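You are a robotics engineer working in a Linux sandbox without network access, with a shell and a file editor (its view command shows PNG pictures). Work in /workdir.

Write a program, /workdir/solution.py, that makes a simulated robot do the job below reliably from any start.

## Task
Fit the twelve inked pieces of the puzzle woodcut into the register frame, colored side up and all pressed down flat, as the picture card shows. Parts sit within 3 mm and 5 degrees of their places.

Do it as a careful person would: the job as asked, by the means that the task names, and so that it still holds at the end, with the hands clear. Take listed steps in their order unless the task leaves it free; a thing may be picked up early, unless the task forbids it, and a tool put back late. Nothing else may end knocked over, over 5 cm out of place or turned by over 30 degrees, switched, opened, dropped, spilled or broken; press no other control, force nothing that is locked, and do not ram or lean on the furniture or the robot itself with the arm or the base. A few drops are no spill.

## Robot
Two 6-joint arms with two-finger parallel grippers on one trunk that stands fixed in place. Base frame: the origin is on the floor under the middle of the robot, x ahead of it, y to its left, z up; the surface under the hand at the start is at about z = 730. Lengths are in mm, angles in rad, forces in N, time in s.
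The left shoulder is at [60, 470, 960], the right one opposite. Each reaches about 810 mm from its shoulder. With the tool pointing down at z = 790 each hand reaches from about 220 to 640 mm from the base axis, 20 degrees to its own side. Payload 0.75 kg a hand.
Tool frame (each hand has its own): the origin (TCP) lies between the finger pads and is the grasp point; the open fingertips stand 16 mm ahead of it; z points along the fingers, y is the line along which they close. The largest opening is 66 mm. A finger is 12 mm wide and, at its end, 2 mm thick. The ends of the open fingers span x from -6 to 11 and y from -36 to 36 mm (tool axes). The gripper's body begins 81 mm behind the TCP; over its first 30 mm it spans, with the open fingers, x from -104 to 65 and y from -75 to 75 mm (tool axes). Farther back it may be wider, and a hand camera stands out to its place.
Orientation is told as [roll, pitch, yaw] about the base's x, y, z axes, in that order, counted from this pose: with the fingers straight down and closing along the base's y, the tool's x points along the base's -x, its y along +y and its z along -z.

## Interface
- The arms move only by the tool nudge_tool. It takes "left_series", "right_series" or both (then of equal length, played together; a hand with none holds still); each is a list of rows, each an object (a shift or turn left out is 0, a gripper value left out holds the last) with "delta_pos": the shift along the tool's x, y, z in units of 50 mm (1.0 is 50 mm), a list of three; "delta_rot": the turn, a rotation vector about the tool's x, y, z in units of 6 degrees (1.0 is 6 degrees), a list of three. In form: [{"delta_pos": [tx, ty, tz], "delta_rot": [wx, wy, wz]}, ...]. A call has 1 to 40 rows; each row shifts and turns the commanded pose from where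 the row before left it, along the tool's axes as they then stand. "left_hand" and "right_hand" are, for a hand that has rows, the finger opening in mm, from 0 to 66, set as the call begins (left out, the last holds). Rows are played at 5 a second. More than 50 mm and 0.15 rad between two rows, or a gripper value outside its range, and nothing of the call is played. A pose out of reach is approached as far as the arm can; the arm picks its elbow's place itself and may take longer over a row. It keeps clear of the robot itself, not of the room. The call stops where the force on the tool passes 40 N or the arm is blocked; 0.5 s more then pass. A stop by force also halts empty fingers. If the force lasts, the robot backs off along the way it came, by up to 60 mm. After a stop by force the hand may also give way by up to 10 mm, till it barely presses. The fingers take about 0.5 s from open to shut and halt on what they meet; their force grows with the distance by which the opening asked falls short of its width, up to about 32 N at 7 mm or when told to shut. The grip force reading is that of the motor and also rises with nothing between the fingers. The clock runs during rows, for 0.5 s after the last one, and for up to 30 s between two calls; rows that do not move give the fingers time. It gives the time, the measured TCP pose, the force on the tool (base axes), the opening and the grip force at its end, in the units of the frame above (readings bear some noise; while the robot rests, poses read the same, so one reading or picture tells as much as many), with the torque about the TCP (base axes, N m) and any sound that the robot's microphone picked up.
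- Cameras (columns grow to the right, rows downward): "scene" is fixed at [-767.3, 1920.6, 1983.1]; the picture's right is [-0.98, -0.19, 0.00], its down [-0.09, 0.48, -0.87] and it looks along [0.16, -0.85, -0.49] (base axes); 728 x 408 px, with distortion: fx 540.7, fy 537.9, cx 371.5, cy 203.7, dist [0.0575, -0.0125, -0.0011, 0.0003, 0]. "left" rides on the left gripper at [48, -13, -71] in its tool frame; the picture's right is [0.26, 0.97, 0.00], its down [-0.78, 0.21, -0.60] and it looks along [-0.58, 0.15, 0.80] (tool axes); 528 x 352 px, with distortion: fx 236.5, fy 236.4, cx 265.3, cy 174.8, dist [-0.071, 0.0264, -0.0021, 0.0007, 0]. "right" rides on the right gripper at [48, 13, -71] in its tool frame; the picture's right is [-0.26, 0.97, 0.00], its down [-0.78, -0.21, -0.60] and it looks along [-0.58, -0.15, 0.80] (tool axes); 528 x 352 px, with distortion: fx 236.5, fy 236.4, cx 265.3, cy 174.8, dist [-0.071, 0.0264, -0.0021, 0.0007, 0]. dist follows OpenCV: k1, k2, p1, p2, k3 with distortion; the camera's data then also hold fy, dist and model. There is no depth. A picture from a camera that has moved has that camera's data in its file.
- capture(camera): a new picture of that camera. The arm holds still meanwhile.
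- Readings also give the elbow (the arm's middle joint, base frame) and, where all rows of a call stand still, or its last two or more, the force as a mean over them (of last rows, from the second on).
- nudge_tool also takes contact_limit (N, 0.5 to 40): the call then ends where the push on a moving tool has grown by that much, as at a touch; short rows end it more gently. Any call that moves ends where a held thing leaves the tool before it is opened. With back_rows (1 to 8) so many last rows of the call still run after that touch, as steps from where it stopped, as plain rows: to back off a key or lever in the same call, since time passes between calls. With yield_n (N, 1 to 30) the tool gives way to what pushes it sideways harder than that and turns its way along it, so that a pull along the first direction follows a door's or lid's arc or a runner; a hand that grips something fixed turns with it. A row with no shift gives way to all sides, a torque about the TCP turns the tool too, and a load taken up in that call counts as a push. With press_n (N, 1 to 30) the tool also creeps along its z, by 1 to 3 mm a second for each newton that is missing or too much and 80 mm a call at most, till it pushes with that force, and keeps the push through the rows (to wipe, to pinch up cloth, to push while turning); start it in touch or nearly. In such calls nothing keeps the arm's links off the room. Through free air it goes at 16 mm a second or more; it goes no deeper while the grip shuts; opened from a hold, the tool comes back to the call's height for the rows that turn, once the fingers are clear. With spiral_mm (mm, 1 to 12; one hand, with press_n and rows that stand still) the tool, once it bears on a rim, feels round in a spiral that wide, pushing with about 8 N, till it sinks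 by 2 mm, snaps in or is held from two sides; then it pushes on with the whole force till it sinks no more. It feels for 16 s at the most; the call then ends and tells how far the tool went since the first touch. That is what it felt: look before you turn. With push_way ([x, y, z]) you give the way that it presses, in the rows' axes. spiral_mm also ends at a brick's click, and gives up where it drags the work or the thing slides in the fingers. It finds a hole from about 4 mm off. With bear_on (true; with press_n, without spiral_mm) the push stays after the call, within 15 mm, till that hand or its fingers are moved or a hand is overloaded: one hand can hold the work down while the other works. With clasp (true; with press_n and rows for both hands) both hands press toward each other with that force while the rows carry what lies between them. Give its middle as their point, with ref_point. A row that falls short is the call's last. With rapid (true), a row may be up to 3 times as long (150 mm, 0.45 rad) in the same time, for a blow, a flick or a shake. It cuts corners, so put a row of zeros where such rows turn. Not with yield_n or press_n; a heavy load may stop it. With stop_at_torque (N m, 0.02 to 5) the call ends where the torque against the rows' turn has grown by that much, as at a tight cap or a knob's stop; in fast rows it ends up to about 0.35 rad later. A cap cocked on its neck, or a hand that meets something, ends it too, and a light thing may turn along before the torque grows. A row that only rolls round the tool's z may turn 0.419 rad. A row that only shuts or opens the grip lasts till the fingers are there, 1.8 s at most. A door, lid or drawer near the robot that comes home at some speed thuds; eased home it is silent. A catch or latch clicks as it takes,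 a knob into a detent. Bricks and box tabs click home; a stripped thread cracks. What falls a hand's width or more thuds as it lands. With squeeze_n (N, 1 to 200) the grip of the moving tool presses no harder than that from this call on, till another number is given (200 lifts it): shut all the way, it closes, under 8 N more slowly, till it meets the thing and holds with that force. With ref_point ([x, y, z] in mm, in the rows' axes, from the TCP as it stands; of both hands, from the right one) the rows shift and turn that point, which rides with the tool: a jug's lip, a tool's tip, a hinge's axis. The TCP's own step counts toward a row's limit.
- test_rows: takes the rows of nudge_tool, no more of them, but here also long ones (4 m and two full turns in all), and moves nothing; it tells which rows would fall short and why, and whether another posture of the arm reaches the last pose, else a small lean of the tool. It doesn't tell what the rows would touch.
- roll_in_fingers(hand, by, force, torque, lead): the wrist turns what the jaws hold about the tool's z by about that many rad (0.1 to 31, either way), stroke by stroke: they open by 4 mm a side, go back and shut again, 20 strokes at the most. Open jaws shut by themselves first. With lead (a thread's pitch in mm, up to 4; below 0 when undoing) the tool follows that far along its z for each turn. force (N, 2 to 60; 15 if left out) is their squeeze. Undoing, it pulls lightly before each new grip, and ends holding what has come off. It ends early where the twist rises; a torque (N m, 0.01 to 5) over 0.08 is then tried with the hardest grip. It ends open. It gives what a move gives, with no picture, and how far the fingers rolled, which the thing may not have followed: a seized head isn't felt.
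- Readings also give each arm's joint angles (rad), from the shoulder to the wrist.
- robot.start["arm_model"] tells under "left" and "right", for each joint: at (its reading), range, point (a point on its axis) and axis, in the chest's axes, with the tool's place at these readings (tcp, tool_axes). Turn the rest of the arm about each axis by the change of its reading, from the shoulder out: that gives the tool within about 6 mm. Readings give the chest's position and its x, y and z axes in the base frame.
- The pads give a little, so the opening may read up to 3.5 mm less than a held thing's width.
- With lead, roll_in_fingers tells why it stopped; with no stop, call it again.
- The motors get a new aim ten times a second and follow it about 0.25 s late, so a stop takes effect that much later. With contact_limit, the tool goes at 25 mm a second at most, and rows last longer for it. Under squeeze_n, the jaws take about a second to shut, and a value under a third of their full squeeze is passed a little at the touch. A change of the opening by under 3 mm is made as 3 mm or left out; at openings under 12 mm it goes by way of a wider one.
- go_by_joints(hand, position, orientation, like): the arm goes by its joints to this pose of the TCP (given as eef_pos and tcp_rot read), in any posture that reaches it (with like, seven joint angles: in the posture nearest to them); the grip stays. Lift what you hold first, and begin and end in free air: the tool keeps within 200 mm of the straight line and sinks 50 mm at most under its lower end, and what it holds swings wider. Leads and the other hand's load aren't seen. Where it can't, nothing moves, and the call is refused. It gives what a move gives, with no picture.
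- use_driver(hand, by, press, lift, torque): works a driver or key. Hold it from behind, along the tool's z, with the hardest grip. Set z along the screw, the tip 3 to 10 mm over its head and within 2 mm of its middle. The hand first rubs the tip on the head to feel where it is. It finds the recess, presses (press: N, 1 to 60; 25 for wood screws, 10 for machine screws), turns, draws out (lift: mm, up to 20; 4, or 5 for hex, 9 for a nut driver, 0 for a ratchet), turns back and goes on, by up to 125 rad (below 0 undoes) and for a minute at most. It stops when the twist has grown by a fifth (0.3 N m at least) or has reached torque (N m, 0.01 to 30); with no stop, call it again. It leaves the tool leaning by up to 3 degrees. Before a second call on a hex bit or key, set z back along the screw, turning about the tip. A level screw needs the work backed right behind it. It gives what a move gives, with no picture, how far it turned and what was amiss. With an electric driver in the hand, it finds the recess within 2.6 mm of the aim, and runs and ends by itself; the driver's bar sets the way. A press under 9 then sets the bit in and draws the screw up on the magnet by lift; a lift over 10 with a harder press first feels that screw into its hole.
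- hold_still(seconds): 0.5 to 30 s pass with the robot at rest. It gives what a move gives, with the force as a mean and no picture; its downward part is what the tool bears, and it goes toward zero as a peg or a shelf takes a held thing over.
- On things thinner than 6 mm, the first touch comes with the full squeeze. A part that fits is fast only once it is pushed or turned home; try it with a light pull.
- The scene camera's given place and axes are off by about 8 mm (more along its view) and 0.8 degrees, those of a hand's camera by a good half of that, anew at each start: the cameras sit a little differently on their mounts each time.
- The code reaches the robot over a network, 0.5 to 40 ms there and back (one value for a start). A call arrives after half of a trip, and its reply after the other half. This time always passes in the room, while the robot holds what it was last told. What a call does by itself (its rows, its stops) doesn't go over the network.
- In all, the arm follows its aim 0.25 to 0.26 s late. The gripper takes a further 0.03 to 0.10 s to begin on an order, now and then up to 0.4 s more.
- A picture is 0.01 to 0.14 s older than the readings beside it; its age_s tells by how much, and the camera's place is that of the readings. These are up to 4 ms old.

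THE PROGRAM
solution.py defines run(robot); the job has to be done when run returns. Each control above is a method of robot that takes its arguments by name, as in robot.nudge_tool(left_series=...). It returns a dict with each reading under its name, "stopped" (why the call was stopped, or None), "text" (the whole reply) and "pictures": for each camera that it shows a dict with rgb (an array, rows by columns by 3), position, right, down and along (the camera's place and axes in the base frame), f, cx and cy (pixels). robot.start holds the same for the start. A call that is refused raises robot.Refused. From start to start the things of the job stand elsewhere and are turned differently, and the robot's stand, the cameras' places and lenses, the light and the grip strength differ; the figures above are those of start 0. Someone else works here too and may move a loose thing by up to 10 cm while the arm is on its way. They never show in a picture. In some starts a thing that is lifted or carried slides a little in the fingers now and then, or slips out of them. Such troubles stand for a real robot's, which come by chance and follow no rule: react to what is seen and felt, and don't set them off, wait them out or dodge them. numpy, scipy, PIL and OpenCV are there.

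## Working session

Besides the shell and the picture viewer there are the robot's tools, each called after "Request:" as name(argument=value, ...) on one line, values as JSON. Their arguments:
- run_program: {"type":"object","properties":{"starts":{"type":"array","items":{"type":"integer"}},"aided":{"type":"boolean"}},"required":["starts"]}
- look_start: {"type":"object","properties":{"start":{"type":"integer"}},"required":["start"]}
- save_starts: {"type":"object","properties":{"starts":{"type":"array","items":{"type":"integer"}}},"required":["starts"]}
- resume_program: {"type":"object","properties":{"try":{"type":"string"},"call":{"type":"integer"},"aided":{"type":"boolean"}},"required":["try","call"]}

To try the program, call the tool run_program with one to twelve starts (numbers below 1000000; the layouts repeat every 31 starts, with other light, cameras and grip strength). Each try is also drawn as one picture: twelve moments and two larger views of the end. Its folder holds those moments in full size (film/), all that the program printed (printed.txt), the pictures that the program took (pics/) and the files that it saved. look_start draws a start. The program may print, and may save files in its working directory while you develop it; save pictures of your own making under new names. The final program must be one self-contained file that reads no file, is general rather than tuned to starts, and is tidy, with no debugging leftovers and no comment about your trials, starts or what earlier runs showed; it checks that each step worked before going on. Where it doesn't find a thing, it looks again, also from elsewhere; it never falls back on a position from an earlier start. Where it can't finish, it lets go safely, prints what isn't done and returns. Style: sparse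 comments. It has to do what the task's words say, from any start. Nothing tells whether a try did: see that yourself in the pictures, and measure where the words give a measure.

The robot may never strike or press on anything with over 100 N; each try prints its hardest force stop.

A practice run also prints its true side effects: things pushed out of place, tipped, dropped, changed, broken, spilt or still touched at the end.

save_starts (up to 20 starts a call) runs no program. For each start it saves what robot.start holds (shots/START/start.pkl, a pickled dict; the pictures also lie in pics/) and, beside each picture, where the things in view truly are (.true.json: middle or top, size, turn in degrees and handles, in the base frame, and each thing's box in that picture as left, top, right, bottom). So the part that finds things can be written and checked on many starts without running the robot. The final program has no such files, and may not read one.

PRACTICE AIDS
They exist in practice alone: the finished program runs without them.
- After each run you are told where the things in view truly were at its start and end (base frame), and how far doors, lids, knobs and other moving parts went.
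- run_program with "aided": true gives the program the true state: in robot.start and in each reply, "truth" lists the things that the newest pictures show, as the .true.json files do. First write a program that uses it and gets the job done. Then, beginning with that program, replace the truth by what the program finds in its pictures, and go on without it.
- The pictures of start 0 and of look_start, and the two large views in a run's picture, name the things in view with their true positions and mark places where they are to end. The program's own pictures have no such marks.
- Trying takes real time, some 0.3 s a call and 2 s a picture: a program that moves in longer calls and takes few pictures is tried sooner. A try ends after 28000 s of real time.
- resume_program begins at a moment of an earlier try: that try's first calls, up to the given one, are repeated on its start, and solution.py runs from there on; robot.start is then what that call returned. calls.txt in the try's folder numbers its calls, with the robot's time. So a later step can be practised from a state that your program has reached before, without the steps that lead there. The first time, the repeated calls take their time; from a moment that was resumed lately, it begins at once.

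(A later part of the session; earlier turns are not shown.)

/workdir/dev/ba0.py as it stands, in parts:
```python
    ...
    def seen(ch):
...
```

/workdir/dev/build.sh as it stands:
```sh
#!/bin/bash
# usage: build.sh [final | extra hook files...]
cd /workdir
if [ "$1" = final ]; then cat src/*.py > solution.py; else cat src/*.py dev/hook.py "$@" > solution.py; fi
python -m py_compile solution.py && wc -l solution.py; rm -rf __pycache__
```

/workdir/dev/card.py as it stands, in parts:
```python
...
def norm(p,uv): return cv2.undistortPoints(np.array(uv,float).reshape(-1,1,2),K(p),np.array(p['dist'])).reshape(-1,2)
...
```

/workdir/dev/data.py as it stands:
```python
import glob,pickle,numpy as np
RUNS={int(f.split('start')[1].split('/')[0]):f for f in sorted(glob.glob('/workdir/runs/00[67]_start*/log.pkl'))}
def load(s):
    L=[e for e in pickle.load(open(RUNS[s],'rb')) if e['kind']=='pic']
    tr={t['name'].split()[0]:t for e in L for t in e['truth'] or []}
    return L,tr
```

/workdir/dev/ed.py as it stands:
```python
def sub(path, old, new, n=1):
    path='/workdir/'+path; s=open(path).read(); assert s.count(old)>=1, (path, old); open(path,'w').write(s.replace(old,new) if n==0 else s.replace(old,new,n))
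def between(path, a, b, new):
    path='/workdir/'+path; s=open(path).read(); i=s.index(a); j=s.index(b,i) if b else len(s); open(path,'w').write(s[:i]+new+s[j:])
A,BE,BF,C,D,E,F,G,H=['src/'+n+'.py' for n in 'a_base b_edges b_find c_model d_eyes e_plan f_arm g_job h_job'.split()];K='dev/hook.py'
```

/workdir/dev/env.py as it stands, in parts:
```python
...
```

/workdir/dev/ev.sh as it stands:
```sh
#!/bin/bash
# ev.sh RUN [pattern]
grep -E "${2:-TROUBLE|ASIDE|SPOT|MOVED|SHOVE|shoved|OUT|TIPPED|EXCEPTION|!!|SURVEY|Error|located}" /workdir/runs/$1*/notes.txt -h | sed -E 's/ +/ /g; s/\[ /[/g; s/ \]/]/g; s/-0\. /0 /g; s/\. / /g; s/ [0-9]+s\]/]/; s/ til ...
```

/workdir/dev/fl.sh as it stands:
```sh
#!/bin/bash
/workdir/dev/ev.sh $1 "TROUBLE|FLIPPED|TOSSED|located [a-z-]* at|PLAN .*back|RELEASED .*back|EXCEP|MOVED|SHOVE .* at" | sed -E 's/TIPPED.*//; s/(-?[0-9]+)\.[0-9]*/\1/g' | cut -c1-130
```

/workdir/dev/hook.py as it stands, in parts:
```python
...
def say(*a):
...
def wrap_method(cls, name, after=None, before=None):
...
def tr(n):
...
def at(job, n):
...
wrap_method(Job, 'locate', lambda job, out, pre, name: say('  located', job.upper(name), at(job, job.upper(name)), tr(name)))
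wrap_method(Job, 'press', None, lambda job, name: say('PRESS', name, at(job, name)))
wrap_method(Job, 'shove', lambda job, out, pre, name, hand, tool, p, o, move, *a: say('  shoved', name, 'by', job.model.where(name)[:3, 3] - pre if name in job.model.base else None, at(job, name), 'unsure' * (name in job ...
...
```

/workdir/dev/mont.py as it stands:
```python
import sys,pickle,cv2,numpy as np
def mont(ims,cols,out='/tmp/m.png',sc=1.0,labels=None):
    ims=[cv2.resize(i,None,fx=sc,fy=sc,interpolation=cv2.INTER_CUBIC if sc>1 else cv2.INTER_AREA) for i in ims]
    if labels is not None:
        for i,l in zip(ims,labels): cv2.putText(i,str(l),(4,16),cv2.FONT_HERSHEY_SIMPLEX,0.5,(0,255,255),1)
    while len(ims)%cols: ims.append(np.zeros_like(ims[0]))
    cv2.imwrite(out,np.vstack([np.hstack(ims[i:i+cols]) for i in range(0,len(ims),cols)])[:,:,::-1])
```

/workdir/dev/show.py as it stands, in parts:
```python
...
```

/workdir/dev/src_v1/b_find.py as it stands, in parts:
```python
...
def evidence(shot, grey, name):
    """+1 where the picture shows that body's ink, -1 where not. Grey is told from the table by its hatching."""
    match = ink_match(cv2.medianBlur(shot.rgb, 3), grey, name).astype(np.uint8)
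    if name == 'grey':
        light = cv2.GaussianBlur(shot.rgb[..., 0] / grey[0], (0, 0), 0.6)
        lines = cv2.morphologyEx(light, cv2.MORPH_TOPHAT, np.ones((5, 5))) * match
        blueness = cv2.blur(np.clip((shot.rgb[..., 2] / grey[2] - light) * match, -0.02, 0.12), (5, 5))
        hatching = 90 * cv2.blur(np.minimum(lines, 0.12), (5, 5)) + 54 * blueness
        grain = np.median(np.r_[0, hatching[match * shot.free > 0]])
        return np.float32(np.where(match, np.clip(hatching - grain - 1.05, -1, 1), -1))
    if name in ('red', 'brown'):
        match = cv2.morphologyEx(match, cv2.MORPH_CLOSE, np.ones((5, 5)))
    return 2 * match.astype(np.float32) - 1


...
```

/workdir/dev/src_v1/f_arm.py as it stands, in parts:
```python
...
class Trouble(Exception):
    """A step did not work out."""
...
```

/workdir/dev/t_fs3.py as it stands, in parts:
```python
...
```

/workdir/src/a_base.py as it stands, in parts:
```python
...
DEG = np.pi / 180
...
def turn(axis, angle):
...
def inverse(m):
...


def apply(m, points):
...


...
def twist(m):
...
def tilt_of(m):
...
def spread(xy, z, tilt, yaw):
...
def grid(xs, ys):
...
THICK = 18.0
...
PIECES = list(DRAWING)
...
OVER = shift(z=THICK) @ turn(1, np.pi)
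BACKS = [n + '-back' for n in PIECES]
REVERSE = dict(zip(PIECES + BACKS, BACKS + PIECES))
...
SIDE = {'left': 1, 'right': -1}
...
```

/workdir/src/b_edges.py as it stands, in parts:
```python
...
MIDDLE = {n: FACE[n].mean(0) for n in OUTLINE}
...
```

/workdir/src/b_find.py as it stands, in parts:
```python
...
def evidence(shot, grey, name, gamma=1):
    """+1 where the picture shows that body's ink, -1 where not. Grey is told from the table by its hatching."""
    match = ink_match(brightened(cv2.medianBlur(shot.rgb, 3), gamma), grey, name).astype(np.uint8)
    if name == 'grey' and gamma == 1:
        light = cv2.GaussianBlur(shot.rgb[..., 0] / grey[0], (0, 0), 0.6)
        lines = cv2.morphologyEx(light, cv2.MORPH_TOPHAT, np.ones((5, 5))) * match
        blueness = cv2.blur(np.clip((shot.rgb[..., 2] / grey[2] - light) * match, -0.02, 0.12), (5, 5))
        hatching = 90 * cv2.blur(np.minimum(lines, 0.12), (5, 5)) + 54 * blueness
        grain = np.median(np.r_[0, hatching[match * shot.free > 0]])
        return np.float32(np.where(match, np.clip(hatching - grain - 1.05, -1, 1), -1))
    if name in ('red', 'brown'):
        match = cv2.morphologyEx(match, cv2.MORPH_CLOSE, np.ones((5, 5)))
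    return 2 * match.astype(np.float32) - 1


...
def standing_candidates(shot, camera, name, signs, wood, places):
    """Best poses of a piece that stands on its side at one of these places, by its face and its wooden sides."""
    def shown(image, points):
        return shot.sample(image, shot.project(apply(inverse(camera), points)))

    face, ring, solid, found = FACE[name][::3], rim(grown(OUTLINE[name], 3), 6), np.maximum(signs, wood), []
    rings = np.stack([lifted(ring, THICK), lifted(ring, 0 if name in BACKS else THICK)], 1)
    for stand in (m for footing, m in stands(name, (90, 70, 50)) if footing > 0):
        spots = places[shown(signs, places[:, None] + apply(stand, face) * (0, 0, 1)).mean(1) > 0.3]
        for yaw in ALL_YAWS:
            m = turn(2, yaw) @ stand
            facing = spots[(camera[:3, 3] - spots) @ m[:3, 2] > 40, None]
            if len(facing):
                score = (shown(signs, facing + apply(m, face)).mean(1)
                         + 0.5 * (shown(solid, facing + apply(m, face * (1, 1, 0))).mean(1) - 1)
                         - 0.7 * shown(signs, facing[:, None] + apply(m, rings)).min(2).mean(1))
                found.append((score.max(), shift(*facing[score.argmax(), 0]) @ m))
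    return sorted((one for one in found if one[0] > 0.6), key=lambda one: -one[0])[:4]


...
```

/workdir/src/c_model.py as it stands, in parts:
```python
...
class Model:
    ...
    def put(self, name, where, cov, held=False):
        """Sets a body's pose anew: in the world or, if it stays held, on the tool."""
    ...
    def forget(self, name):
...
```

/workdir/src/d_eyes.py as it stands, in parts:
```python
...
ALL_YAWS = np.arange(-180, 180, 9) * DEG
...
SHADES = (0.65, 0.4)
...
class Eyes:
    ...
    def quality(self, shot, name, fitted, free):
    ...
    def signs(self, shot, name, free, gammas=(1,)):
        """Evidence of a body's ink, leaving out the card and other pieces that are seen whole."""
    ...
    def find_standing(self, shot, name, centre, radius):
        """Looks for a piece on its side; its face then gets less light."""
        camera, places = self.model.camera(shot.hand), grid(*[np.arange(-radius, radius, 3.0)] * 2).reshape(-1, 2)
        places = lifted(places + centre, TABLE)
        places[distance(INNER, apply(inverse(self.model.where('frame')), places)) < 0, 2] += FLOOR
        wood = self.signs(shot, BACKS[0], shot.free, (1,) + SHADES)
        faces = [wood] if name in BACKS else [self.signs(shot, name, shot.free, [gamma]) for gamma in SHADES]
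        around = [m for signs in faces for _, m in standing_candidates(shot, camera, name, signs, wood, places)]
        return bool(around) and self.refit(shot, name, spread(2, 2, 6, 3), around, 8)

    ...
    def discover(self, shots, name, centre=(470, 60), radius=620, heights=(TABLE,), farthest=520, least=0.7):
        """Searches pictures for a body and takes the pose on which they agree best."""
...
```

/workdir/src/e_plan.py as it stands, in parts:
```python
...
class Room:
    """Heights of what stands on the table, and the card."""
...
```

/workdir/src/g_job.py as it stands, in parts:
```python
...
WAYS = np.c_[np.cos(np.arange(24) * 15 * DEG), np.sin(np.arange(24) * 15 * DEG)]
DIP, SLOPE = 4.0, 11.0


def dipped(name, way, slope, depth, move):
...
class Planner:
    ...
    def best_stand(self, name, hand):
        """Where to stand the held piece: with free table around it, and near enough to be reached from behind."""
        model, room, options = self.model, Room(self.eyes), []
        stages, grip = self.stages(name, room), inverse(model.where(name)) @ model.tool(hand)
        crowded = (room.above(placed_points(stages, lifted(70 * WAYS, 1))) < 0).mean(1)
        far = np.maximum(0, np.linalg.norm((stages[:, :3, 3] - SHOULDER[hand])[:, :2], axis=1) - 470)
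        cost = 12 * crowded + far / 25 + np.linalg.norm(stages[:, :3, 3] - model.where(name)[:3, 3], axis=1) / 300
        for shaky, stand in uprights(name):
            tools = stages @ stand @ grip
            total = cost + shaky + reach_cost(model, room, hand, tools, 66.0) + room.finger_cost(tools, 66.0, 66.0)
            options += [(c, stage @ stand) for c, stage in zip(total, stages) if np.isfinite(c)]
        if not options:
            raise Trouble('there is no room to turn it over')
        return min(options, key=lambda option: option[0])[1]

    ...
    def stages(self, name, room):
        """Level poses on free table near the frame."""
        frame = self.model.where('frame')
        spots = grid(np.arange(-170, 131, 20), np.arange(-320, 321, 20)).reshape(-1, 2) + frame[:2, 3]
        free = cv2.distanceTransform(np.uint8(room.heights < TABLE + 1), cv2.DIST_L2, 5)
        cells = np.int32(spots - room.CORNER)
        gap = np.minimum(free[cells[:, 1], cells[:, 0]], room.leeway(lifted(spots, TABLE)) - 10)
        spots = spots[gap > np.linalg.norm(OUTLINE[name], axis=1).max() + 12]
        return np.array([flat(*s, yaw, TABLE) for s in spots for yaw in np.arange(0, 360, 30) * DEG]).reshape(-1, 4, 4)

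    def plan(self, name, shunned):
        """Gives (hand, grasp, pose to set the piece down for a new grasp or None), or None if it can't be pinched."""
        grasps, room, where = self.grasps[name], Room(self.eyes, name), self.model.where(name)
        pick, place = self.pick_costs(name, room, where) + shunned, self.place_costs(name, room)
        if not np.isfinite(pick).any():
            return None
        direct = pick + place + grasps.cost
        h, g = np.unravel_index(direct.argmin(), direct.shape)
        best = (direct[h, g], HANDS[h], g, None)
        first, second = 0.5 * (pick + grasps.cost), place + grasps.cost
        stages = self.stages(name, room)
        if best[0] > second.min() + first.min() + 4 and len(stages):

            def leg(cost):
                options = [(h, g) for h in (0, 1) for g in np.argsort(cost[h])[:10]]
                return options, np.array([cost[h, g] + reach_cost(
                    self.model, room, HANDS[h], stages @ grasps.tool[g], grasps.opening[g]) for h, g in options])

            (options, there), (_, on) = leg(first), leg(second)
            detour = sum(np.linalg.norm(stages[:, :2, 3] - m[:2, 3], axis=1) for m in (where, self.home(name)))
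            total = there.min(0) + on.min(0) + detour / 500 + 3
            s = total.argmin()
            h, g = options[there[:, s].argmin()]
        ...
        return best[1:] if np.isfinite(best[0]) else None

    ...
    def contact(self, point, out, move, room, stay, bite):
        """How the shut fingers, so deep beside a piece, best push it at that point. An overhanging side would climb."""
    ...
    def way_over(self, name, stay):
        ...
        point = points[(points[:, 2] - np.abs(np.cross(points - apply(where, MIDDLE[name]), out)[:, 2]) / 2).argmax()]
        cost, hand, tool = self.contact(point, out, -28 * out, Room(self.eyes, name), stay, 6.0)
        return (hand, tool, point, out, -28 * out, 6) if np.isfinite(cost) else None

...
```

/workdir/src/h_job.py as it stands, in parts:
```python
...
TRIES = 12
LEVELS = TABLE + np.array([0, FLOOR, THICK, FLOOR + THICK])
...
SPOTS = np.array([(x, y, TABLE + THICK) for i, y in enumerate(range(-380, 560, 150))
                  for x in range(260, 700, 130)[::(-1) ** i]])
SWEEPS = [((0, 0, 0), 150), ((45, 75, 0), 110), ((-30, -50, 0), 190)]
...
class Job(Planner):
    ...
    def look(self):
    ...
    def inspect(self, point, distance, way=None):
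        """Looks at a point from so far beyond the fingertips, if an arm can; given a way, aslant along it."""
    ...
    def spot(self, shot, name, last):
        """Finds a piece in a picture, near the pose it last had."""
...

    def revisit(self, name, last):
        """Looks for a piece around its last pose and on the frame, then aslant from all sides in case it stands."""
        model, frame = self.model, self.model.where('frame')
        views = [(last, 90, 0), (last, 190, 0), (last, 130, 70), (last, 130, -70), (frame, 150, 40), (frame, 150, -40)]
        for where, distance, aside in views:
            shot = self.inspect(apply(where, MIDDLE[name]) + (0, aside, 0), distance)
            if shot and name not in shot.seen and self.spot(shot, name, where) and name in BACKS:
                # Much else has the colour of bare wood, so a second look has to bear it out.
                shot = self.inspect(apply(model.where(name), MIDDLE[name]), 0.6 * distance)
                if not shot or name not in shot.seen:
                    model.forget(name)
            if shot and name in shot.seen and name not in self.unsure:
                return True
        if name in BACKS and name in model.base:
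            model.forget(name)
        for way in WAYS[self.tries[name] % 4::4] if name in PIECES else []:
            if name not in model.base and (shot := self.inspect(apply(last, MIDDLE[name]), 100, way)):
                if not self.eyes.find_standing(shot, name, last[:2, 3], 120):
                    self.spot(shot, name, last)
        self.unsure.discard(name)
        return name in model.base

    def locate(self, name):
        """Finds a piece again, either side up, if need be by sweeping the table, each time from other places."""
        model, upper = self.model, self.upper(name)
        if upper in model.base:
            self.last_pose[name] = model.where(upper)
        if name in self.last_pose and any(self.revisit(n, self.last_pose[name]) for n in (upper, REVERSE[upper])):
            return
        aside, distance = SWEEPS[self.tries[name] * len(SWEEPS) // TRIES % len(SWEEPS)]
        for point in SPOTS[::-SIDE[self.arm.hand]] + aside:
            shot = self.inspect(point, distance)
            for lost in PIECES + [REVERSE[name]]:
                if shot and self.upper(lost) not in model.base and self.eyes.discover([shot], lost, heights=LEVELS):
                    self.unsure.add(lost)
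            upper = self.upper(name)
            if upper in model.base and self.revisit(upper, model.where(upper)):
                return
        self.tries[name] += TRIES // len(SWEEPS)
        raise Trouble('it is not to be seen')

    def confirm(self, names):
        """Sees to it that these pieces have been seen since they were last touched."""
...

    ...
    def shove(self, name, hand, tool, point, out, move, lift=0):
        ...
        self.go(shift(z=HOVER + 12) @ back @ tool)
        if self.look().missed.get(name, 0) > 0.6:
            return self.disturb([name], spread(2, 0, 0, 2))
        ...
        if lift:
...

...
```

```bash
cd /workdir/dev; export OMP_NUM_THREADS=1 OPENBLAS_NUM_THREADS=1; python - <<'E'
from ed import *
sub(D,'''        """Looks for a piece on its side; its face then gets less light."""''','''        """Looks for a piece on its side. Its face then gets less light, which makes pale inks look like the table."""''')
sub(D,'''        faces = [wood] if name in BACKS else [self.signs(shot, name, shot.free, [gamma]) for gamma in SHADES]
''','''        gammas = (1,) if name in ('grey', 'white') else SHADES
        faces = [wood] if name in BACKS else [self.signs(shot, name, shot.free, [gamma]) for gamma in gammas]
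''')
sub(BF,"if name == 'grey' and gamma == 1:","if name == 'grey':")
sub(BF,'''        for yaw in ALL_YAWS:
            m = turn(2, yaw) @ stand''','''        for yaw in ALL_YAWS[::2]:
            m = turn(2, yaw) @ stand''')
E
(timeout 570 python t_fs3.py /tmp/stand1.pkl 0 & timeout 570 python t_fs3.py /tmp/stand1.pkl 1; wait); ls -la /tmp/fs?.pkl
```

```text
-rw-r--r-- 1 agent agent 57223 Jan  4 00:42 /tmp/fs0.pkl
-rw-r--r-- 1 agent agent 57664 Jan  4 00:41 /tmp/fs1.pkl
```

```bash
cd /workdir/dev; cat > t_fs4.py <<'E'
from env import *
import pickle
R=sorted(pickle.load(open('/tmp/fs0.pkl','rb'))+pickle.load(open('/tmp/fs1.pkl','rb')),key=lambda r:r['i']);last=None;ref=None
print('time',np.mean([r['dt'] for r in R]),max(r['dt'] for r in R))
for r in R:
    if r['key']!=last: print('\n',r['i'],r['key'][0],r['t']['tilt'],end=': ');ref=None
    last=r['key']
    if r['w'] is None: print('.' if r['side'] in BACKS else '',end='');continue
    w=r['w']@(OVER if r['side'] in BACKS else np.eye(4));d=np.linalg.norm(apply(w,np.array([0,0,9.]))-r['t']['centre'])
    if ref is None and d<10: ref=w
    a=np.linalg.norm(twist(inverse(ref)@w)[3:])/DEG if ref is not None else 0
    good=d<10 and abs(tilt_of(w)/DEG-90)<8 and a<12
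    print(' %s%d'%('b' if r['side'] in BACKS else 'f',100*r['q'])+('' if good else '(%.0f,%.0f,%.0f)'%(d,tilt_of(w)/DEG,a)),end='')
E
python t_fs4.py
```

```text
time 1.5634733240985306 9.382749319076538

 0 brown 90: . b79.. f100. f91.. b85..
 12 orange 180: ..
 18 yellow 180: ..
 22 yellow 90:  b89 b86 f90.
 25 purple 90: ..... f98.
 31 black 90: . b85..... b86..
 47 pink 90: . f99.
 49 black 90:  b79.
 51 grey 90:  b92 b92..
 55 grey 90:  b92 b98.. b91 b95..
 63 grey 90:  b91. b72(13,153,65)
 66 blue 180: . b78
 72 blue 90:  f79. f101.
 78 teal 180: ..
 80 teal 90: . f93.. f91.
 84 green 180: ..
 90 green 90:  f97.
 91 orange 180: ..
 97 orange 90: ... b79.. f96.... b81.
 109 yellow 90: .... f97. f93..... f96. f97.
 133 black 180:  b73(12,112,0).
 139 black 90: . f86... b72(4,82,16) b75. f83.. b75. b75
 151 white 180: ..
 157 white 90: .. b76...
 163 red 180:  b86(7,145,0).
 169 red 90: .
 170 pink 90: . b95.. f98. f98.
 180 pink 180: ..
 182 pink 90: .
 183 grey 90: .
 186 grey 180: . b77(14,117,0)
 190 grey 90: .
 191 grey 90: ..
 193 grey 90: ....
 198 blue 180: ..
 203 blue 90:  f92.
 204 teal 180: ..
 210 teal 90:  f101.
 211 yellow 180: ..
 217 yellow 90:  f96.
 218 white 90: .. b83 b91...
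 228 red 180: ..
 231 red 90:  f98(4,99,0).
 232 pink 90:  b95.. b94 b91.. f76(8,94,174). b94 b92..
 246 grey 180: ..
 250 grey 90: .
```

```bash
cd /workdir/dev; python - <<'E'
from ed import *
between(H,'    def revisit(self, name, last):','    def confirm(self, names):','''    def revisit(self, name, last):
        """Looks from above for a piece, around its last pose and on the frame."""
        model, frame = self.model, self.model.where('frame')
        views = [(last, 90, 0), (last, 190, 0), (last, 130, 70), (last, 130, -70), (frame, 150, 40), (frame, 150, -40)]
        for where, distance, aside in views:
            shot = self.inspect(apply(where, MIDDLE[name]) + (0, aside, 0), distance)
            if shot and name not in shot.seen and self.spot(shot, name, where) and name in BACKS:
                # Much else has the colour of bare wood, so a second look has to bear it out.
                shot = self.inspect(apply(model.where(name), MIDDLE[name]), 0.6 * distance)
                if not shot or name not in shot.seen:
                    model.forget(name)
            if shot and name in shot.seen and name not in self.unsure:
                return True
        if name in BACKS and name in model.base:
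            model.forget(name)
        self.unsure.discard(name)
        return name in model.base

    def look_round(self, name, last):
        """Looks aslant from all sides for a piece that stands on its side, by its face or by its back."""
        model, eyes, best = self.model, self.eyes, (0, None)
        for way in WAYS[self.tries[name] % 4::4]:
            shot = best[0] < 0.9 and self.inspect(apply(last, MIDDLE[name]), 100, way)
            for side, over in ((name, np.eye(4)), (REVERSE[name], OVER)):
                if shot and eyes.find_standing(shot, side, last[:2, 3], 120):
                    found = eyes.quality(shot, side, shot.seen.pop(side), shot.free), model.where(side) @ over
                    best = max(best, found, key=lambda option: option[0])
                    model.forget(side)
        if best[0]:
            upper = (name, best[1]) if tilt_of(best[1]) < 105 * DEG else (REVERSE[name], best[1] @ OVER)
            model.put(*upper, spread(1.5, 1.5, 3, 3))
        return best[0] > 0

    def locate(self, name):
        """Finds a piece again, either side up, if need be by sweeping the table, each time from other places."""
        model, upper = self.model, self.upper(name)
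        if upper in model.base:
            self.last_pose[name] = model.where(upper)
        if (last := self.last_pose.get(name)) is not None:
            if self.revisit(upper, last) or self.revisit(REVERSE[upper], last) or self.look_round(name, last):
                return
        aside, distance = SWEEPS[self.tries[name] * len(SWEEPS) // TRIES % len(SWEEPS)]
        for point in SPOTS[::-SIDE[self.arm.hand]] + aside:
            shot = self.inspect(point, distance)
            for lost in PIECES + [REVERSE[name]]:
                if shot and self.upper(lost) not in model.base and self.eyes.discover([shot], lost, heights=LEVELS):
                    self.unsure.add(lost)
            upper = self.upper(name)
            if upper in model.base and self.revisit(upper, model.where(upper)):
                return
        self.tries[name] += TRIES // len(SWEEPS)
        raise Trouble('it is not to be seen')

''')
sub(H,"        if self.look().missed.get(name, 0) > 0.6:","        if self.look().missed.get(name, 0) > 0.6 and not lift:")
sub(G,'''        cost, hand, tool = self.contact(point, out, -28 * out, Room(self.eyes, name), stay, 6.0)
        return (hand, tool, point, out, -28 * out, 6) if np.isfinite(cost) else None''','''        height = point[2] - points[:, 2].min()
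        cost, hand, tool = self.contact(point, out, -28 * out, Room(self.eyes, name), stay, max(6, height / 5))
        return (hand, tool, point, out, -28 * out, np.hypot(height, THICK) + 1 - height) if np.isfinite(cost) else None''')
sub(G,'''    def plan(self, name, shunned):''','''    def brink(self, stages, margin):
        """How far places reach into the margin of the known table, from where a piece might fall off."""
        offsets = np.abs(stages[:, :2, 3] - self.model.where('frame')[:2, 3])
        return np.maximum(0, offsets - KNOWN + margin).sum(1)

    def plan(self, name, shunned):''')
sub(G,"        spots = grid(np.arange(-170, 131, 20), np.arange(-320, 321, 20)).reshape(-1, 2) + frame[:2, 3]",
"        spots = grid(np.arange(-KNOWN[0], 131, 20), np.arange(-320, 321, 20)).reshape(-1, 2) + frame[:2, 3]")
sub(G,"DIP, SLOPE = 4.0, 11.0\n","DIP, SLOPE = 4.0, 11.0\nKNOWN = np.array([170, 370])  # The table reaches at least so far to each side of the frame's middle.\n")
sub(G,"            total = there.min(0) + on.min(0) + detour / 500 + 3\n","            total = there.min(0) + on.min(0) + detour / 500 + self.brink(stages, 40) / 30 + 3\n")
sub(G,'''        cost = 12 * crowded + far / 25 + np.linalg.norm(stages[:, :3, 3] - model.where(name)[:3, 3], axis=1) / 300
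''','''        detour = np.linalg.norm(stages[:, :3, 3] - model.where(name)[:3, 3], axis=1)
        cost = 12 * crowded + far / 25 + detour / 300 + self.brink(stages, 100) / 8
''')
sub(K,"wrap_method(Job, 'press', None,","wrap_method(Job, 'look_round', lambda job, out, pre, name, last: say('  ROUND', out, job.upper(name), at(job, job.upper(name)), tr(name)))\nwrap_method(Job, 'press', None,")
E
cd /workdir; echo "PFLIP, PTOSS = 1, 0" > /tmp/res.py; dev/build.sh /tmp/res.py dev/x_flip.py; awk 'length>120{print FILENAME": "FNR}' src/*.py
```

```text
2438 solution.py
```

Request:
run_program(starts=[669,670], aided=true)

```text
start 669: the program ran to its end; ended at 2952 s after 1649 calls; force stops 0; side effects: none; picture: runs/049_start669/film.png
truly, at the start (base frame, mm): grey woodcut piece middle [385.0, 93.0, 739.0], turned 15.0 degrees; blue woodcut piece middle [414.0, 282.0, 739.0], turned 15.0 degrees; teal woodcut piece middle [577.0, -198.0, 739.0], turned 132.0 degrees; green woodcut piece middle [391.0, -133.0, 739.0], turned -47.0 degrees; brown woodcut piece middle [493.0, -190.0, 739.0], turned -106.0 degrees; yellow woodcut piece middle [575.0, 259.0, 739.0], turned -58.0 degrees; white woodcut piece middle [428.0, -286.0, 739.0], turned -140.0 degrees; pink woodcut piece middle [686.0, -210.0, 739.0], turned -4.0 degrees; red woodcut piece middle [472.0, 399.0, 739.0], turned 17.0 degrees; black woodcut piece middle [404.0, -11.0, 739.0], turned -83.0 degrees; purple woodcut piece middle [679.0, 142.0, 739.0], turned -148.0 degrees; orange woodcut piece middle [638.0, 389.0, 739.0], turned -34.0 degrees
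truly, at the end (base frame, mm): grey woodcut piece middle [481.0, 103.0, 748.0], turned -90.0 degrees; blue woodcut piece middle [474.0, 38.0, 748.0], turned -90.0 degrees; teal woodcut piece middle [487.0, -23.0, 748.0], turned -90.0 degrees; green woodcut piece middle [507.0, 91.0, 748.0], turned -90.0 degrees; brown woodcut piece middle [495.0, 27.0, 748.0], turned -89.0 degrees; yellow woodcut piece middle [538.0, -24.0, 748.0], turned -90.0 degrees; white woodcut piece middle [546.0, 23.0, 748.0], turned -90.0 degrees; pink woodcut piece middle [541.0, 65.0, 748.0], turned -89.0 degrees; red woodcut piece middle [557.0, 97.0, 748.0], turned -91.0 degrees; black woodcut piece middle [563.0, 114.0, 748.0], turned -90.0 degrees; purple woodcut piece middle [575.0, 60.0, 748.0], turned -90.0 degrees; orange woodcut piece middle [571.0, -12.0, 748.0], turned -90.0 degrees; scrap tray middle [450.0, 560.0, 745.0], turned -90.0 degrees; knurled end nut middle [650.0, 660.0, 738.0], turned -90.0 degrees; roller handle middle [660.0, 740.0, 752.0], turned -90.0 degrees; roller spindle middle [480.0, 850.0, 846.0], turned -90.0 degrees
{'grey': 3, 'blue': 3, 'teal': 3, 'green': 4, 'brown': 4, 'orange': 3, 'yellow': 4, 'purple': 2, 'black': 3, 'white': 4, 'red': 3, 'pink': 5}
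All twelve pieces lie in their places, pressed flat.
{'SURVEY:': 1, 'PLAN': 42, 'RELEASED': 42, 'SPOT': 217, 'ROUND': 9, 'SHOVE': 31, 'FLIPPED': 12, 'IN': 12} inside 12
clock 2952.4 calls 1649 pics 550 cpu 294

start 670: the program ran to its end; ended at 2681 s after 1539 calls; force stops 0; side effects: none; picture: runs/049_start670/film.png
truly, at the start (base frame, mm): grey woodcut piece middle [363.0, 92.0, 739.0], turned -52.0 degrees; blue woodcut piece middle [323.0, -144.0, 739.0], turned 104.0 degrees; teal woodcut piece middle [572.0, -31.0, 739.0], turned 164.0 degrees; green woodcut piece middle [312.0, -268.0, 739.0], turned -150.0 degrees; brown woodcut piece middle [506.0, -348.0, 739.0], turned -10.0 degrees; yellow woodcut piece middle [528.0, 211.0, 739.0], turned -173.0 degrees; white woodcut piece middle [559.0, -132.0, 739.0], turned -139.0 degrees; pink woodcut piece middle [404.0, -341.0, 739.0], turned 0.0 degrees; red woodcut piece middle [476.0, 127.0, 739.0], turned -178.0 degrees; black woodcut piece middle [591.0, -251.0, 739.0], turned -160.0 degrees; purple woodcut piece middle [603.0, 111.0, 739.0], turned 97.0 degrees; orange woodcut piece middle [637.0, 221.0, 739.0], turned -10.0 degrees
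truly, at the end (base frame, mm): grey woodcut piece middle [381.0, 3.0, 748.0], turned -90.0 degrees; blue woodcut piece middle [374.0, -60.0, 748.0], turned -90.0 degrees; teal woodcut piece middle [387.0, -123.0, 748.0], turned -90.0 degrees; green woodcut piece middle [407.0, -9.0, 748.0], turned -90.0 degrees; brown woodcut piece middle [395.0, -73.0, 748.0], turned -90.0 degrees; yellow woodcut piece middle [437.0, -124.0, 748.0], turned -90.0 degrees; white woodcut piece middle [445.0, -76.0, 748.0], turned -90.0 degrees; pink woodcut piece middle [442.0, -34.0, 748.0], turned -91.0 degrees; red woodcut piece middle [455.0, -2.0, 748.0], turned -90.0 degrees; black woodcut piece middle [464.0, 14.0, 748.0], turned -90.0 degrees; purple woodcut piece middle [475.0, -41.0, 748.0], turned -90.0 degrees; orange woodcut piece middle [471.0, -112.0, 748.0], turned -90.0 degrees; scrap tray middle [350.0, 460.0, 745.0], turned -90.0 degrees; knurled end nut middle [550.0, 560.0, 738.0], turned -90.0 degrees; roller handle middle [560.0, 640.0, 752.0], turned -90.0 degrees; roller spindle middle [380.0, 750.0, 846.0], turned -90.0 degrees
{'grey': 4, 'blue': 3, 'teal': 4, 'green': 3, 'brown': 1, 'orange': 4, 'yellow': 4, 'purple': 6, 'black': 3, 'white': 2, 'red': 4, 'pink': 3}
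All twelve pieces lie in their places, pressed flat.
{'SURVEY:': 1, 'PLAN': 47, 'RELEASED': 42, 'SHOVE': 26, 'FLIPPED': 10, 'SPOT': 204, 'MOVED': 1, 'IN': 12, 'ROUND': 9, 'TROUBLE': 3, 'ASIDE': 2} inside 12
clock 2680.6 calls 1539 pics 521 cpu 316
```

```bash
cd /workdir; dev/fl.sh 049_start670 | grep -n -B3 -A3 -E "TROUBLE|MOVED" | head -70; grep -h ROUND runs/049*/notes.txt | sed -E 's/(-?[0-9]+)\.[0-9]*/\1/g' | cut -c1-140
```

```text
2-[69 p26] FLIPPED grey true [442 -249 739] yaw 95 tilt 180
3-[85 p34] located grey-back at [436 -253 730 0 0 -85] true [442 -249 739] yaw 95 tilt 180
4-[85 p34] PLAN grey-back right g 111 cost 5 w 33 lean -40 at [436 -253 730 0 0 -85] stage None
5:[88 p35] MOVED grey-back at [471 -292 730 0 0 -84] true [476 -288 739] yaw 96 tilt 180
6-[88 p35] PLAN grey-back right g 111 cost 5 w 33 lean -40 at [471 -292 730 0 0 -84] stage None
7-[105 p39] RELEASED grey-back at [474 -293 757 -68 69 69] true [479 -281 758] yaw 40 tilt 90 
8-[113 p43] located grey at [473 -275 757 71 -71 69] true [479 -281 758] yaw 40 tilt 90
--
34-[472 p161] located green at [366 -261 770 91 -52 90] true [375 -264 770] yaw 41 tilt 90
35-[472 p161] SHOVE green right [-14 24 0] at [366 -261 770 91 -52 90]
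36-[483 p164] located green at [350 -228 730 0 0 116] true [355 -224 739] yaw 117 tilt 0
37:[510 p173] TROUBLE there is no room to turn it over
38-[567 p188] SHOVE orange-back left [24 14 -0] at [386 180 767 23 -87 23]
39-[576 p190] FLIPPED orange true [416 211 739] yaw -150 tilt 180
40-[592 p198] located orange-back at [414 205 730 0 0 29] true [416 211 739] yaw -150 tilt 180
--
74-[1121 p378] located black at [451 -280 745 66 -72 65] true [456 -285 747] yaw -4 tilt 90
75-[1121 p378] SHOVE black right [2 27 0] at [451 -280 745 66 -72 65]
76-[1132 p381] located black at [452 -266 730 0 0 84] true [458 -261 739] yaw 85 tilt 0
77:[1178 p395] TROUBLE it is not seen in the hand
78-[1189 p397] located white at [476 -305 762 90 0 0] true [481 -309 762] yaw 1 tilt 90
79-[1189 p397] SHOVE white right [-0 28 0] at [476 -305 762 90 0 0]
80-[1201 p400] located white at [476 -277 730 0 0 -1] true [482 -272 739] yaw -1 tilt 0
--
82-[1264 p417] FLIPPED red true [408 166 739] yaw 120 tilt 180
83-[1280 p425] located red-back at [406 160 730 0 0 -60] true [408 166 739] yaw 120 tilt 180
84-[1280 p425] PLAN red-back left g 133 cost 7 w 26 lean -40 at [406 160 730 0 0 -60] stage None
85:[1286 p426] TROUBLE the grip is wrong
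86-[1291 p428] located red-back at [380 126 730 0 0 -42] true [383 132 739] yaw 138 tilt 180
87-[1291 p428] PLAN red-back left g 177 cost 7 w 26 lean -40 at [380 126 730 0 0 -42] stage None
88-[1308 p432] RELEASED red-back at [353 118 757 52 91 90] true [364 128 758] yaw -59 tilt 90 
[99 p42 176s]   ROUND True grey at [533 297 744 -87 -72 110 ] true [ 524  296  744] yaw 115 tilt 90
[478 p169 836s]   ROUND True green at [ 596 -223  769 -126   -0 -127] true [ 609 -220  770] yaw 101 tilt 90
[575 p202 1020s]   ROUND True brown at [ 441 -219  745   51 -108 -116] true [ 441 -210  745] yaw -145 tilt 90
[661 p234 1175s]   ROUND True brown at [ 469 -189   753  106   -4   94] true [ 481 -191  755] yaw 60 tilt 90
[759 p265 1362s]   ROUND True orange at [483 307 756 -52 -91   90] true [ 473  306  757] yaw 121 tilt 90
[1004 p342 1810s]   ROUND True purple at [ 429   296  742   87   64   99] true [ 436  301  743] yaw 103 tilt 90
[1044 p359 1887s]   ROUND True purple at [ 432  295  742   88    62   97] true [ 439  299  743] yaw 101 tilt 90
[1494 p499 2662s]   ROUND True pink at [ 518 -217  745  -38  -85  -45] true [ 517 -207  746] yaw -143 tilt 90
[1585 p533 2831s]   ROUND True pink at [ 418 -254  744   87  -52   82] true [ 426 -262  746] yaw 25 tilt 90
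[472 p161 729s]   ROUND True green at [ 366 -261   770    91  -52   90] true [ 375 -264  770] yaw 41 tilt 90
[639 p217 1019s]   ROUND True orange at [392 186 756 -52 -91  90] true [ 386  187  757] yaw 120 tilt 90
[779 p262 1284s]   ROUND True yellow at [387 194 754  69 -69 -69] true [ 380  200  754] yaw -90 tilt 90
[887 p296 1505s]   ROUND True purple at [ 361  218  743   92   42   83] true [ 372  223  743] yaw 80 tilt 90
[984 p331 1680s]   ROUND True purple at [ 389  189  753   27   87   27] true [ 401  195  754] yaw 90 tilt 90
[1121 p378 1928s]   ROUND True black at [ 451 -280  745   66  -72   65] true [ 456 -285  747] yaw -4 tilt 90
[1335 p445 2298s]   ROUND True red at [374 131 757  90 -49 -41] true [ 364  128  758] yaw -59 tilt 90
[1428 p479 2481s]   ROUND True pink at [ 430 -375  746  -84  -61  -89] true [ 439 -362  746] yaw 157 tilt 90
[1505 p511 2617s]   ROUND True pink at [ 389 -308  745   46  -80   38] true [ 390 -311  746] yaw -35 tilt 90
```

```bash
cd /workdir; echo "PFLIP, PTOSS = 0.75, 1" > /tmp/res.py; dev/build.sh /tmp/res.py dev/x_flip.py; rm -rf dev/src_v2; cp -r src dev/src_v2
```

```text
2438 solution.py
```

Request:
run_program(starts=[671,672], aided=true)

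```text
start 671: the program ran to its end; ended at 2342 s after 1316 calls; force stops 0; side effects: none; picture: runs/050_start671/film.png
truly, at the start (base frame, mm): grey woodcut piece middle [522.0, 350.0, 739.0], turned -37.0 degrees; blue woodcut piece middle [644.0, 234.0, 739.0], turned 70.0 degrees; teal woodcut piece middle [556.0, -51.0, 739.0], turned 46.0 degrees; green woodcut piece middle [346.0, 200.0, 739.0], turned -122.0 degrees; brown woodcut piece middle [615.0, 80.0, 739.0], turned 17.0 degrees; yellow woodcut piece middle [352.0, 319.0, 739.0], turned -66.0 degrees; white woodcut piece middle [380.0, -130.0, 739.0], turned 131.0 degrees; pink woodcut piece middle [451.0, -32.0, 739.0], turned -66.0 degrees; red woodcut piece middle [433.0, 362.0, 739.0], turned -157.0 degrees; black woodcut piece middle [511.0, -143.0, 739.0], turned 104.0 degrees; purple woodcut piece middle [476.0, 512.0, 739.0], turned -3.0 degrees; orange woodcut piece middle [631.0, 538.0, 739.0], turned 72.0 degrees
truly, at the end (base frame, mm): grey woodcut piece middle [431.0, 203.0, 748.0], turned -90.0 degrees; blue woodcut piece middle [424.0, 140.0, 748.0], turned -90.0 degrees; teal woodcut piece middle [437.0, 79.0, 748.0], turned -90.0 degrees; green woodcut piece middle [457.0, 191.0, 748.0], turned -90.0 degrees; brown woodcut piece middle [445.0, 128.0, 748.0], turned -89.0 degrees; white woodcut piece middle [493.0, 123.0, 748.0], turned -90.0 degrees; pink woodcut piece middle [495.0, 166.0, 748.0], turned -91.0 degrees; red woodcut piece middle [505.0, 197.0, 748.0], turned -91.0 degrees; black woodcut piece middle [514.0, 214.0, 748.0], turned -90.0 degrees; purple woodcut piece middle [525.0, 157.0, 748.0], turned -90.0 degrees; orange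 woodcut piece middle [521.0, 88.0, 748.0], turned -90.0 degrees; scrap tray middle [400.0, 660.0, 745.0], turned -90.0 degrees; knurled end nut middle [600.0, 760.0, 738.0], turned -90.0 degrees
{'grey': 4, 'blue': 3, 'teal': 4, 'green': 1, 'brown': 4, 'orange': 1, 'yellow': 1, 'purple': 2, 'black': 5, 'white': 2, 'red': 3, 'pink': 5}
All twelve pieces lie in their places, pressed flat.
{'SURVEY:': 1, 'PLAN': 39, 'RELEASED': 35, 'SHOVE': 22, 'FLIPPED': 7, 'SPOT': 138, 'MOVED': 2, 'ROUND': 6, 'IN': 12, 'EXCEPTION': 3, 'ASIDE': 3, 'TOSSED': 2, 'TROUBLE': 4} inside 12
clock 2341.6 calls 1316 pics 425 cpu 222

start 672: the program ran to its end; ended at 1065 s after 872 calls; force stops 0; side effects: none; picture: runs/050_start672/film.png
truly, at the start (base frame, mm): grey woodcut piece middle [398.0, 381.0, 739.0], turned 49.0 degrees; blue woodcut piece middle [257.0, 136.0, 739.0], turned 50.0 degrees; teal woodcut piece middle [299.0, -89.0, 739.0], turned 9.0 degrees; green woodcut piece middle [247.0, -193.0, 739.0], turned -139.0 degrees; brown woodcut piece middle [507.0, 140.0, 739.0], turned -105.0 degrees; yellow woodcut piece middle [447.0, 500.0, 739.0], turned 104.0 degrees; white woodcut piece middle [426.0, -157.0, 739.0], turned -102.0 degrees; pink woodcut piece middle [412.0, -251.0, 739.0], turned 124.0 degrees; red woodcut piece middle [262.0, 476.0, 739.0], turned 42.0 degrees; black woodcut piece middle [254.0, 25.0, 739.0], turned 120.0 degrees; purple woodcut piece middle [286.0, 301.0, 739.0], turned 173.0 degrees; orange woodcut piece middle [562.0, 414.0, 739.0], turned -58.0 degrees
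truly, at the end (base frame, mm): grey woodcut piece middle [331.0, 153.0, 748.0], turned -90.0 degrees; blue woodcut piece middle [223.0, 157.0, 742.0], turned -123.0 degrees; teal woodcut piece middle [299.0, -89.0, 739.0], turned 9.0 degrees; green woodcut piece middle [247.0, -193.0, 739.0], turned -139.0 degrees; brown woodcut piece middle [507.0, 140.0, 739.0], turned -105.0 degrees; yellow woodcut piece middle [447.0, 500.0, 739.0], turned 104.0 degrees; white woodcut piece middle [426.0, -157.0, 739.0], turned -102.0 degrees; pink woodcut piece middle [412.0, -251.0, 739.0], turned 124.0 degrees; red woodcut piece middle [262.0, 476.0, 739.0], turned 42.0 degrees; black woodcut piece middle [254.0, 25.0, 739.0], turned 120.0 degrees; purple woodcut piece middle [286.0, 301.0, 739.0], turned 173.0 degrees; orange woodcut piece middle [562.0, 414.0, 739.0], turned -58.0 degrees; scrap tray middle [300.0, 610.0, 745.0], turned -90.0 degrees
{'grey': 5, 'blue': 12, 'teal': 12, 'green': 12, 'brown': 12, 'orange': 12, 'yellow': 12, 'purple': 12, 'black': 12, 'white': 12, 'red': 12, 'pink': 12}
Not in place: blue, teal, green, brown, yellow, white, pink, red, black, purple, orange. Last trouble: out of reach
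{'SURVEY:': 1, 'PLAN': 135, 'RELEASED': 4, 'SHOVE': 6, 'FLIPPED': 2, 'SPOT': 65, 'TOSSED': 2, 'ROUND': 2, 'IN': 1, 'DRAG': 9, 'MOVED': 1, 'TROUBLE': 146} inside 1
clock 1065.2 calls 872 pics 156 cpu 118
```

```bash
cd /workdir; dev/fl.sh 050_start672 | head -50; grep -A12 EXCEPTION runs/050_start671/notes.txt | grep -v "^ *\^" | head -40 | cut -c1-160
```

```text
[62 p24] SHOVE grey-back left [24 14 -0] at [377 341 757 110 30 -110]
[71 p26] FLIPPED grey true [399 356 739] yaw 34 tilt 180
[87 p34] located grey-back at [397 355 731 -0 2 -145] true [399 356 739] yaw 34 tilt 180
[98 p36] TOSSED grey true [422 119 748] yaw -77 tilt 180
[102 p38] PLAN grey-back left g 220 cost 8 w 52 lean -44 off [33 90 0 0 0 -166] stage None
[119 p42] RELEASED grey-back at [407 273 748 52 90 90] unsure true [417 279 749] yaw -60 tilt 90 
[137 p51] located grey-back at [423 288 747 41 -22 -53] true [417 279 749] yaw -60 tilt 90
[137 p51] SHOVE grey-back left [23 15 -0] at [423 288 747 41 -22 -53]
[162 p61] located grey at [442 299 749 61 -37 -50] true [417 279 749] yaw -60 tilt 90
[162 p61] SHOVE grey left [24 13 -0] at [442 299 749 61 -37 -50]
[214 p83] located grey at [423 283 748 80 -47 -47] true [417 279 749] yaw -60 tilt 90
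[214 p83] SHOVE grey left [24 13 -0] at [423 283 748 80 -47 -47]
[225 p86] located grey at [434 289 730 0 0 -57] true [437 291 739] yaw -57 tilt 0
[261 p97] SHOVE blue-back left [-24 -13 0] at [422 300 766 -14 90 31]
[270 p99] FLIPPED blue true [400 282 739] yaw -132 tilt 180
[286 p107] located blue-back at [398 281 730 0 0 48] true [400 282 739] yaw -132 tilt 180
[296 p109] TOSSED blue true [220 157 742] yaw -123 tilt 90
[329 p125] located blue at [225 153 741 49 -92 -94] true [220 157 742] yaw -123 tilt 90
[329 p125] SHOVE blue left [23 -15 -0] at [225 153 741 49 -92 -94]
[357 p136] located blue-back at [229 151 739 6 -39 -114] true [222 156 742] yaw -123 tilt 90
[357 p136] PLAN blue-back None
[401 p148] located blue-back at [219 166 731 6 36 -116] true [223 157 742] yaw -123 tilt 90
[401 p148] PLAN blue-back left g 23 cost 6 w 23 lean -40 at [219 166 731 6 36 -116] stage None
[403 p149] MOVED blue-back at [182 312 743 -4 15 95] true [223 157 742] yaw -123 tilt 90
[403 p149] PLAN blue-back None
[435 p156] TROUBLE out of reach
[438 p156] TROUBLE out of reach
[441 p156] TROUBLE out of reach
[444 p156] TROUBLE out of reach
[447 p156] TROUBLE out of reach
[450 p156] TROUBLE out of reach
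[453 p156] TROUBLE out of reach
[456 p156] TROUBLE out of reach
[459 p156] TROUBLE out of reach
[462 p156] TROUBLE out of reach
[465 p156] TROUBLE out of reach
[468 p156] TROUBLE out of reach
[471 p156] TROUBLE out of reach
[474 p156] TROUBLE out of reach
[477 p156] TROUBLE out of reach
[480 p156] TROUBLE out of reach
[483 p156] TROUBLE out of reach
[486 p156] TROUBLE out of reach
[489 p156] TROUBLE out of reach
[492 p156] TROUBLE out of reach
[495 p156] TROUBLE out of reach
[498 p156] TROUBLE out of reach
[501 p156] TROUBLE out of reach
[504 p156] TROUBLE out of reach
[507 p156] TROUBLE out of reach
[292 p102 508s] EXCEPTION Traceback (most recent call last):
  File "solution.py", line 2356, in g
    try: return f(self, *a, **k)
                ~^^^^^^^^^^^^^^^
  File "solution.py", line 2420, in toss
    job.go(tools[np.flatnonzero(c < c.min() + 2)[0]])
                 ~~~~~~~~~~~~~~~~~~~~~~~~~~~~~~~^^^
IndexError: index 0 is out of bounds for axis 0 with size 0

[292 p102 508s] ASIDE teal-back
[293 p102 509s]     travel right err [ 0.9  0.1 -0. ] q [0.76, 0.96, 0.93, -0.22, 1.02, -2.29]
[294 p102 511s]     slide  by [ -0.9  -0.1 -30. ] err [-1.  -0.6 -1.3] F [-1.0, -0.2, 2.0]
[295 p102 512s]     slide C by [ 1.   0.6 -8.7] err [ 0.  -0.3  0.4] F [-4.8, -4.5, 1.7]
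--
[799 p266 1405s] EXCEPTION Traceback (most recent call last):
  File "solution.py", line 2356, in g
    try: return f(self, *a, **k)
                ~^^^^^^^^^^^^^^^
  File "solution.py", line 2420, in toss
    job.go(tools[np.flatnonzero(c < c.min() + 2)[0]])
                 ~~~~~~~~~~~~~~~~~~~~~~~~~~~~~~~^^^
IndexError: index 0 is out of bounds for axis 0 with size 0

[799 p266 1405s] ASIDE black-back
[800 p266 1407s]     travel right err [ 0.7 -1.1 -0.9] q [0.68, 0.81, 1.2, -0.0, 1.09, -0.98]
[801 p266 1409s]     slide  by [ -0.7   1.1 -29.1] err [-0.4  1.   0.2] F [0.9, 0.8, 1.4]
[802 p266 1410s]     slide C by [  0.4  -1.  -10.2] err [ 1.1  2.   1.9] F [-0.6, 0.1, 2.3]
--
[1166 p379 2078s] EXCEPTION Traceback (most recent call last):
  File "solution.py", line 2356, in g
    try: return f(self, *a, **k)
                ~^^^^^^^^^^^^^^^
  File "solution.py", line 2420, in toss
    job.go(tools[np.flatnonzero(c < c.min() + 2)[0]])
                 ~~~~~~~~~~~~~~~~~~~~~~~~~~~~~~~^^^
IndexError: index 0 is out of bounds for axis 0 with size 0

[1166 p379 2078s] ASIDE pink-back
[1167 p379 2080s]     travel right err [ 0.2  0.3 -0.4] q [0.75, 0.83, 1.15, 0.01, 1.13, 0.53]
[1168 p379 2082s]     slide  by [ -0.2  -0.3 -29.6] err [-0.4 -0.6 -0.1] F [-1.1, -0.5, 1.1]
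```

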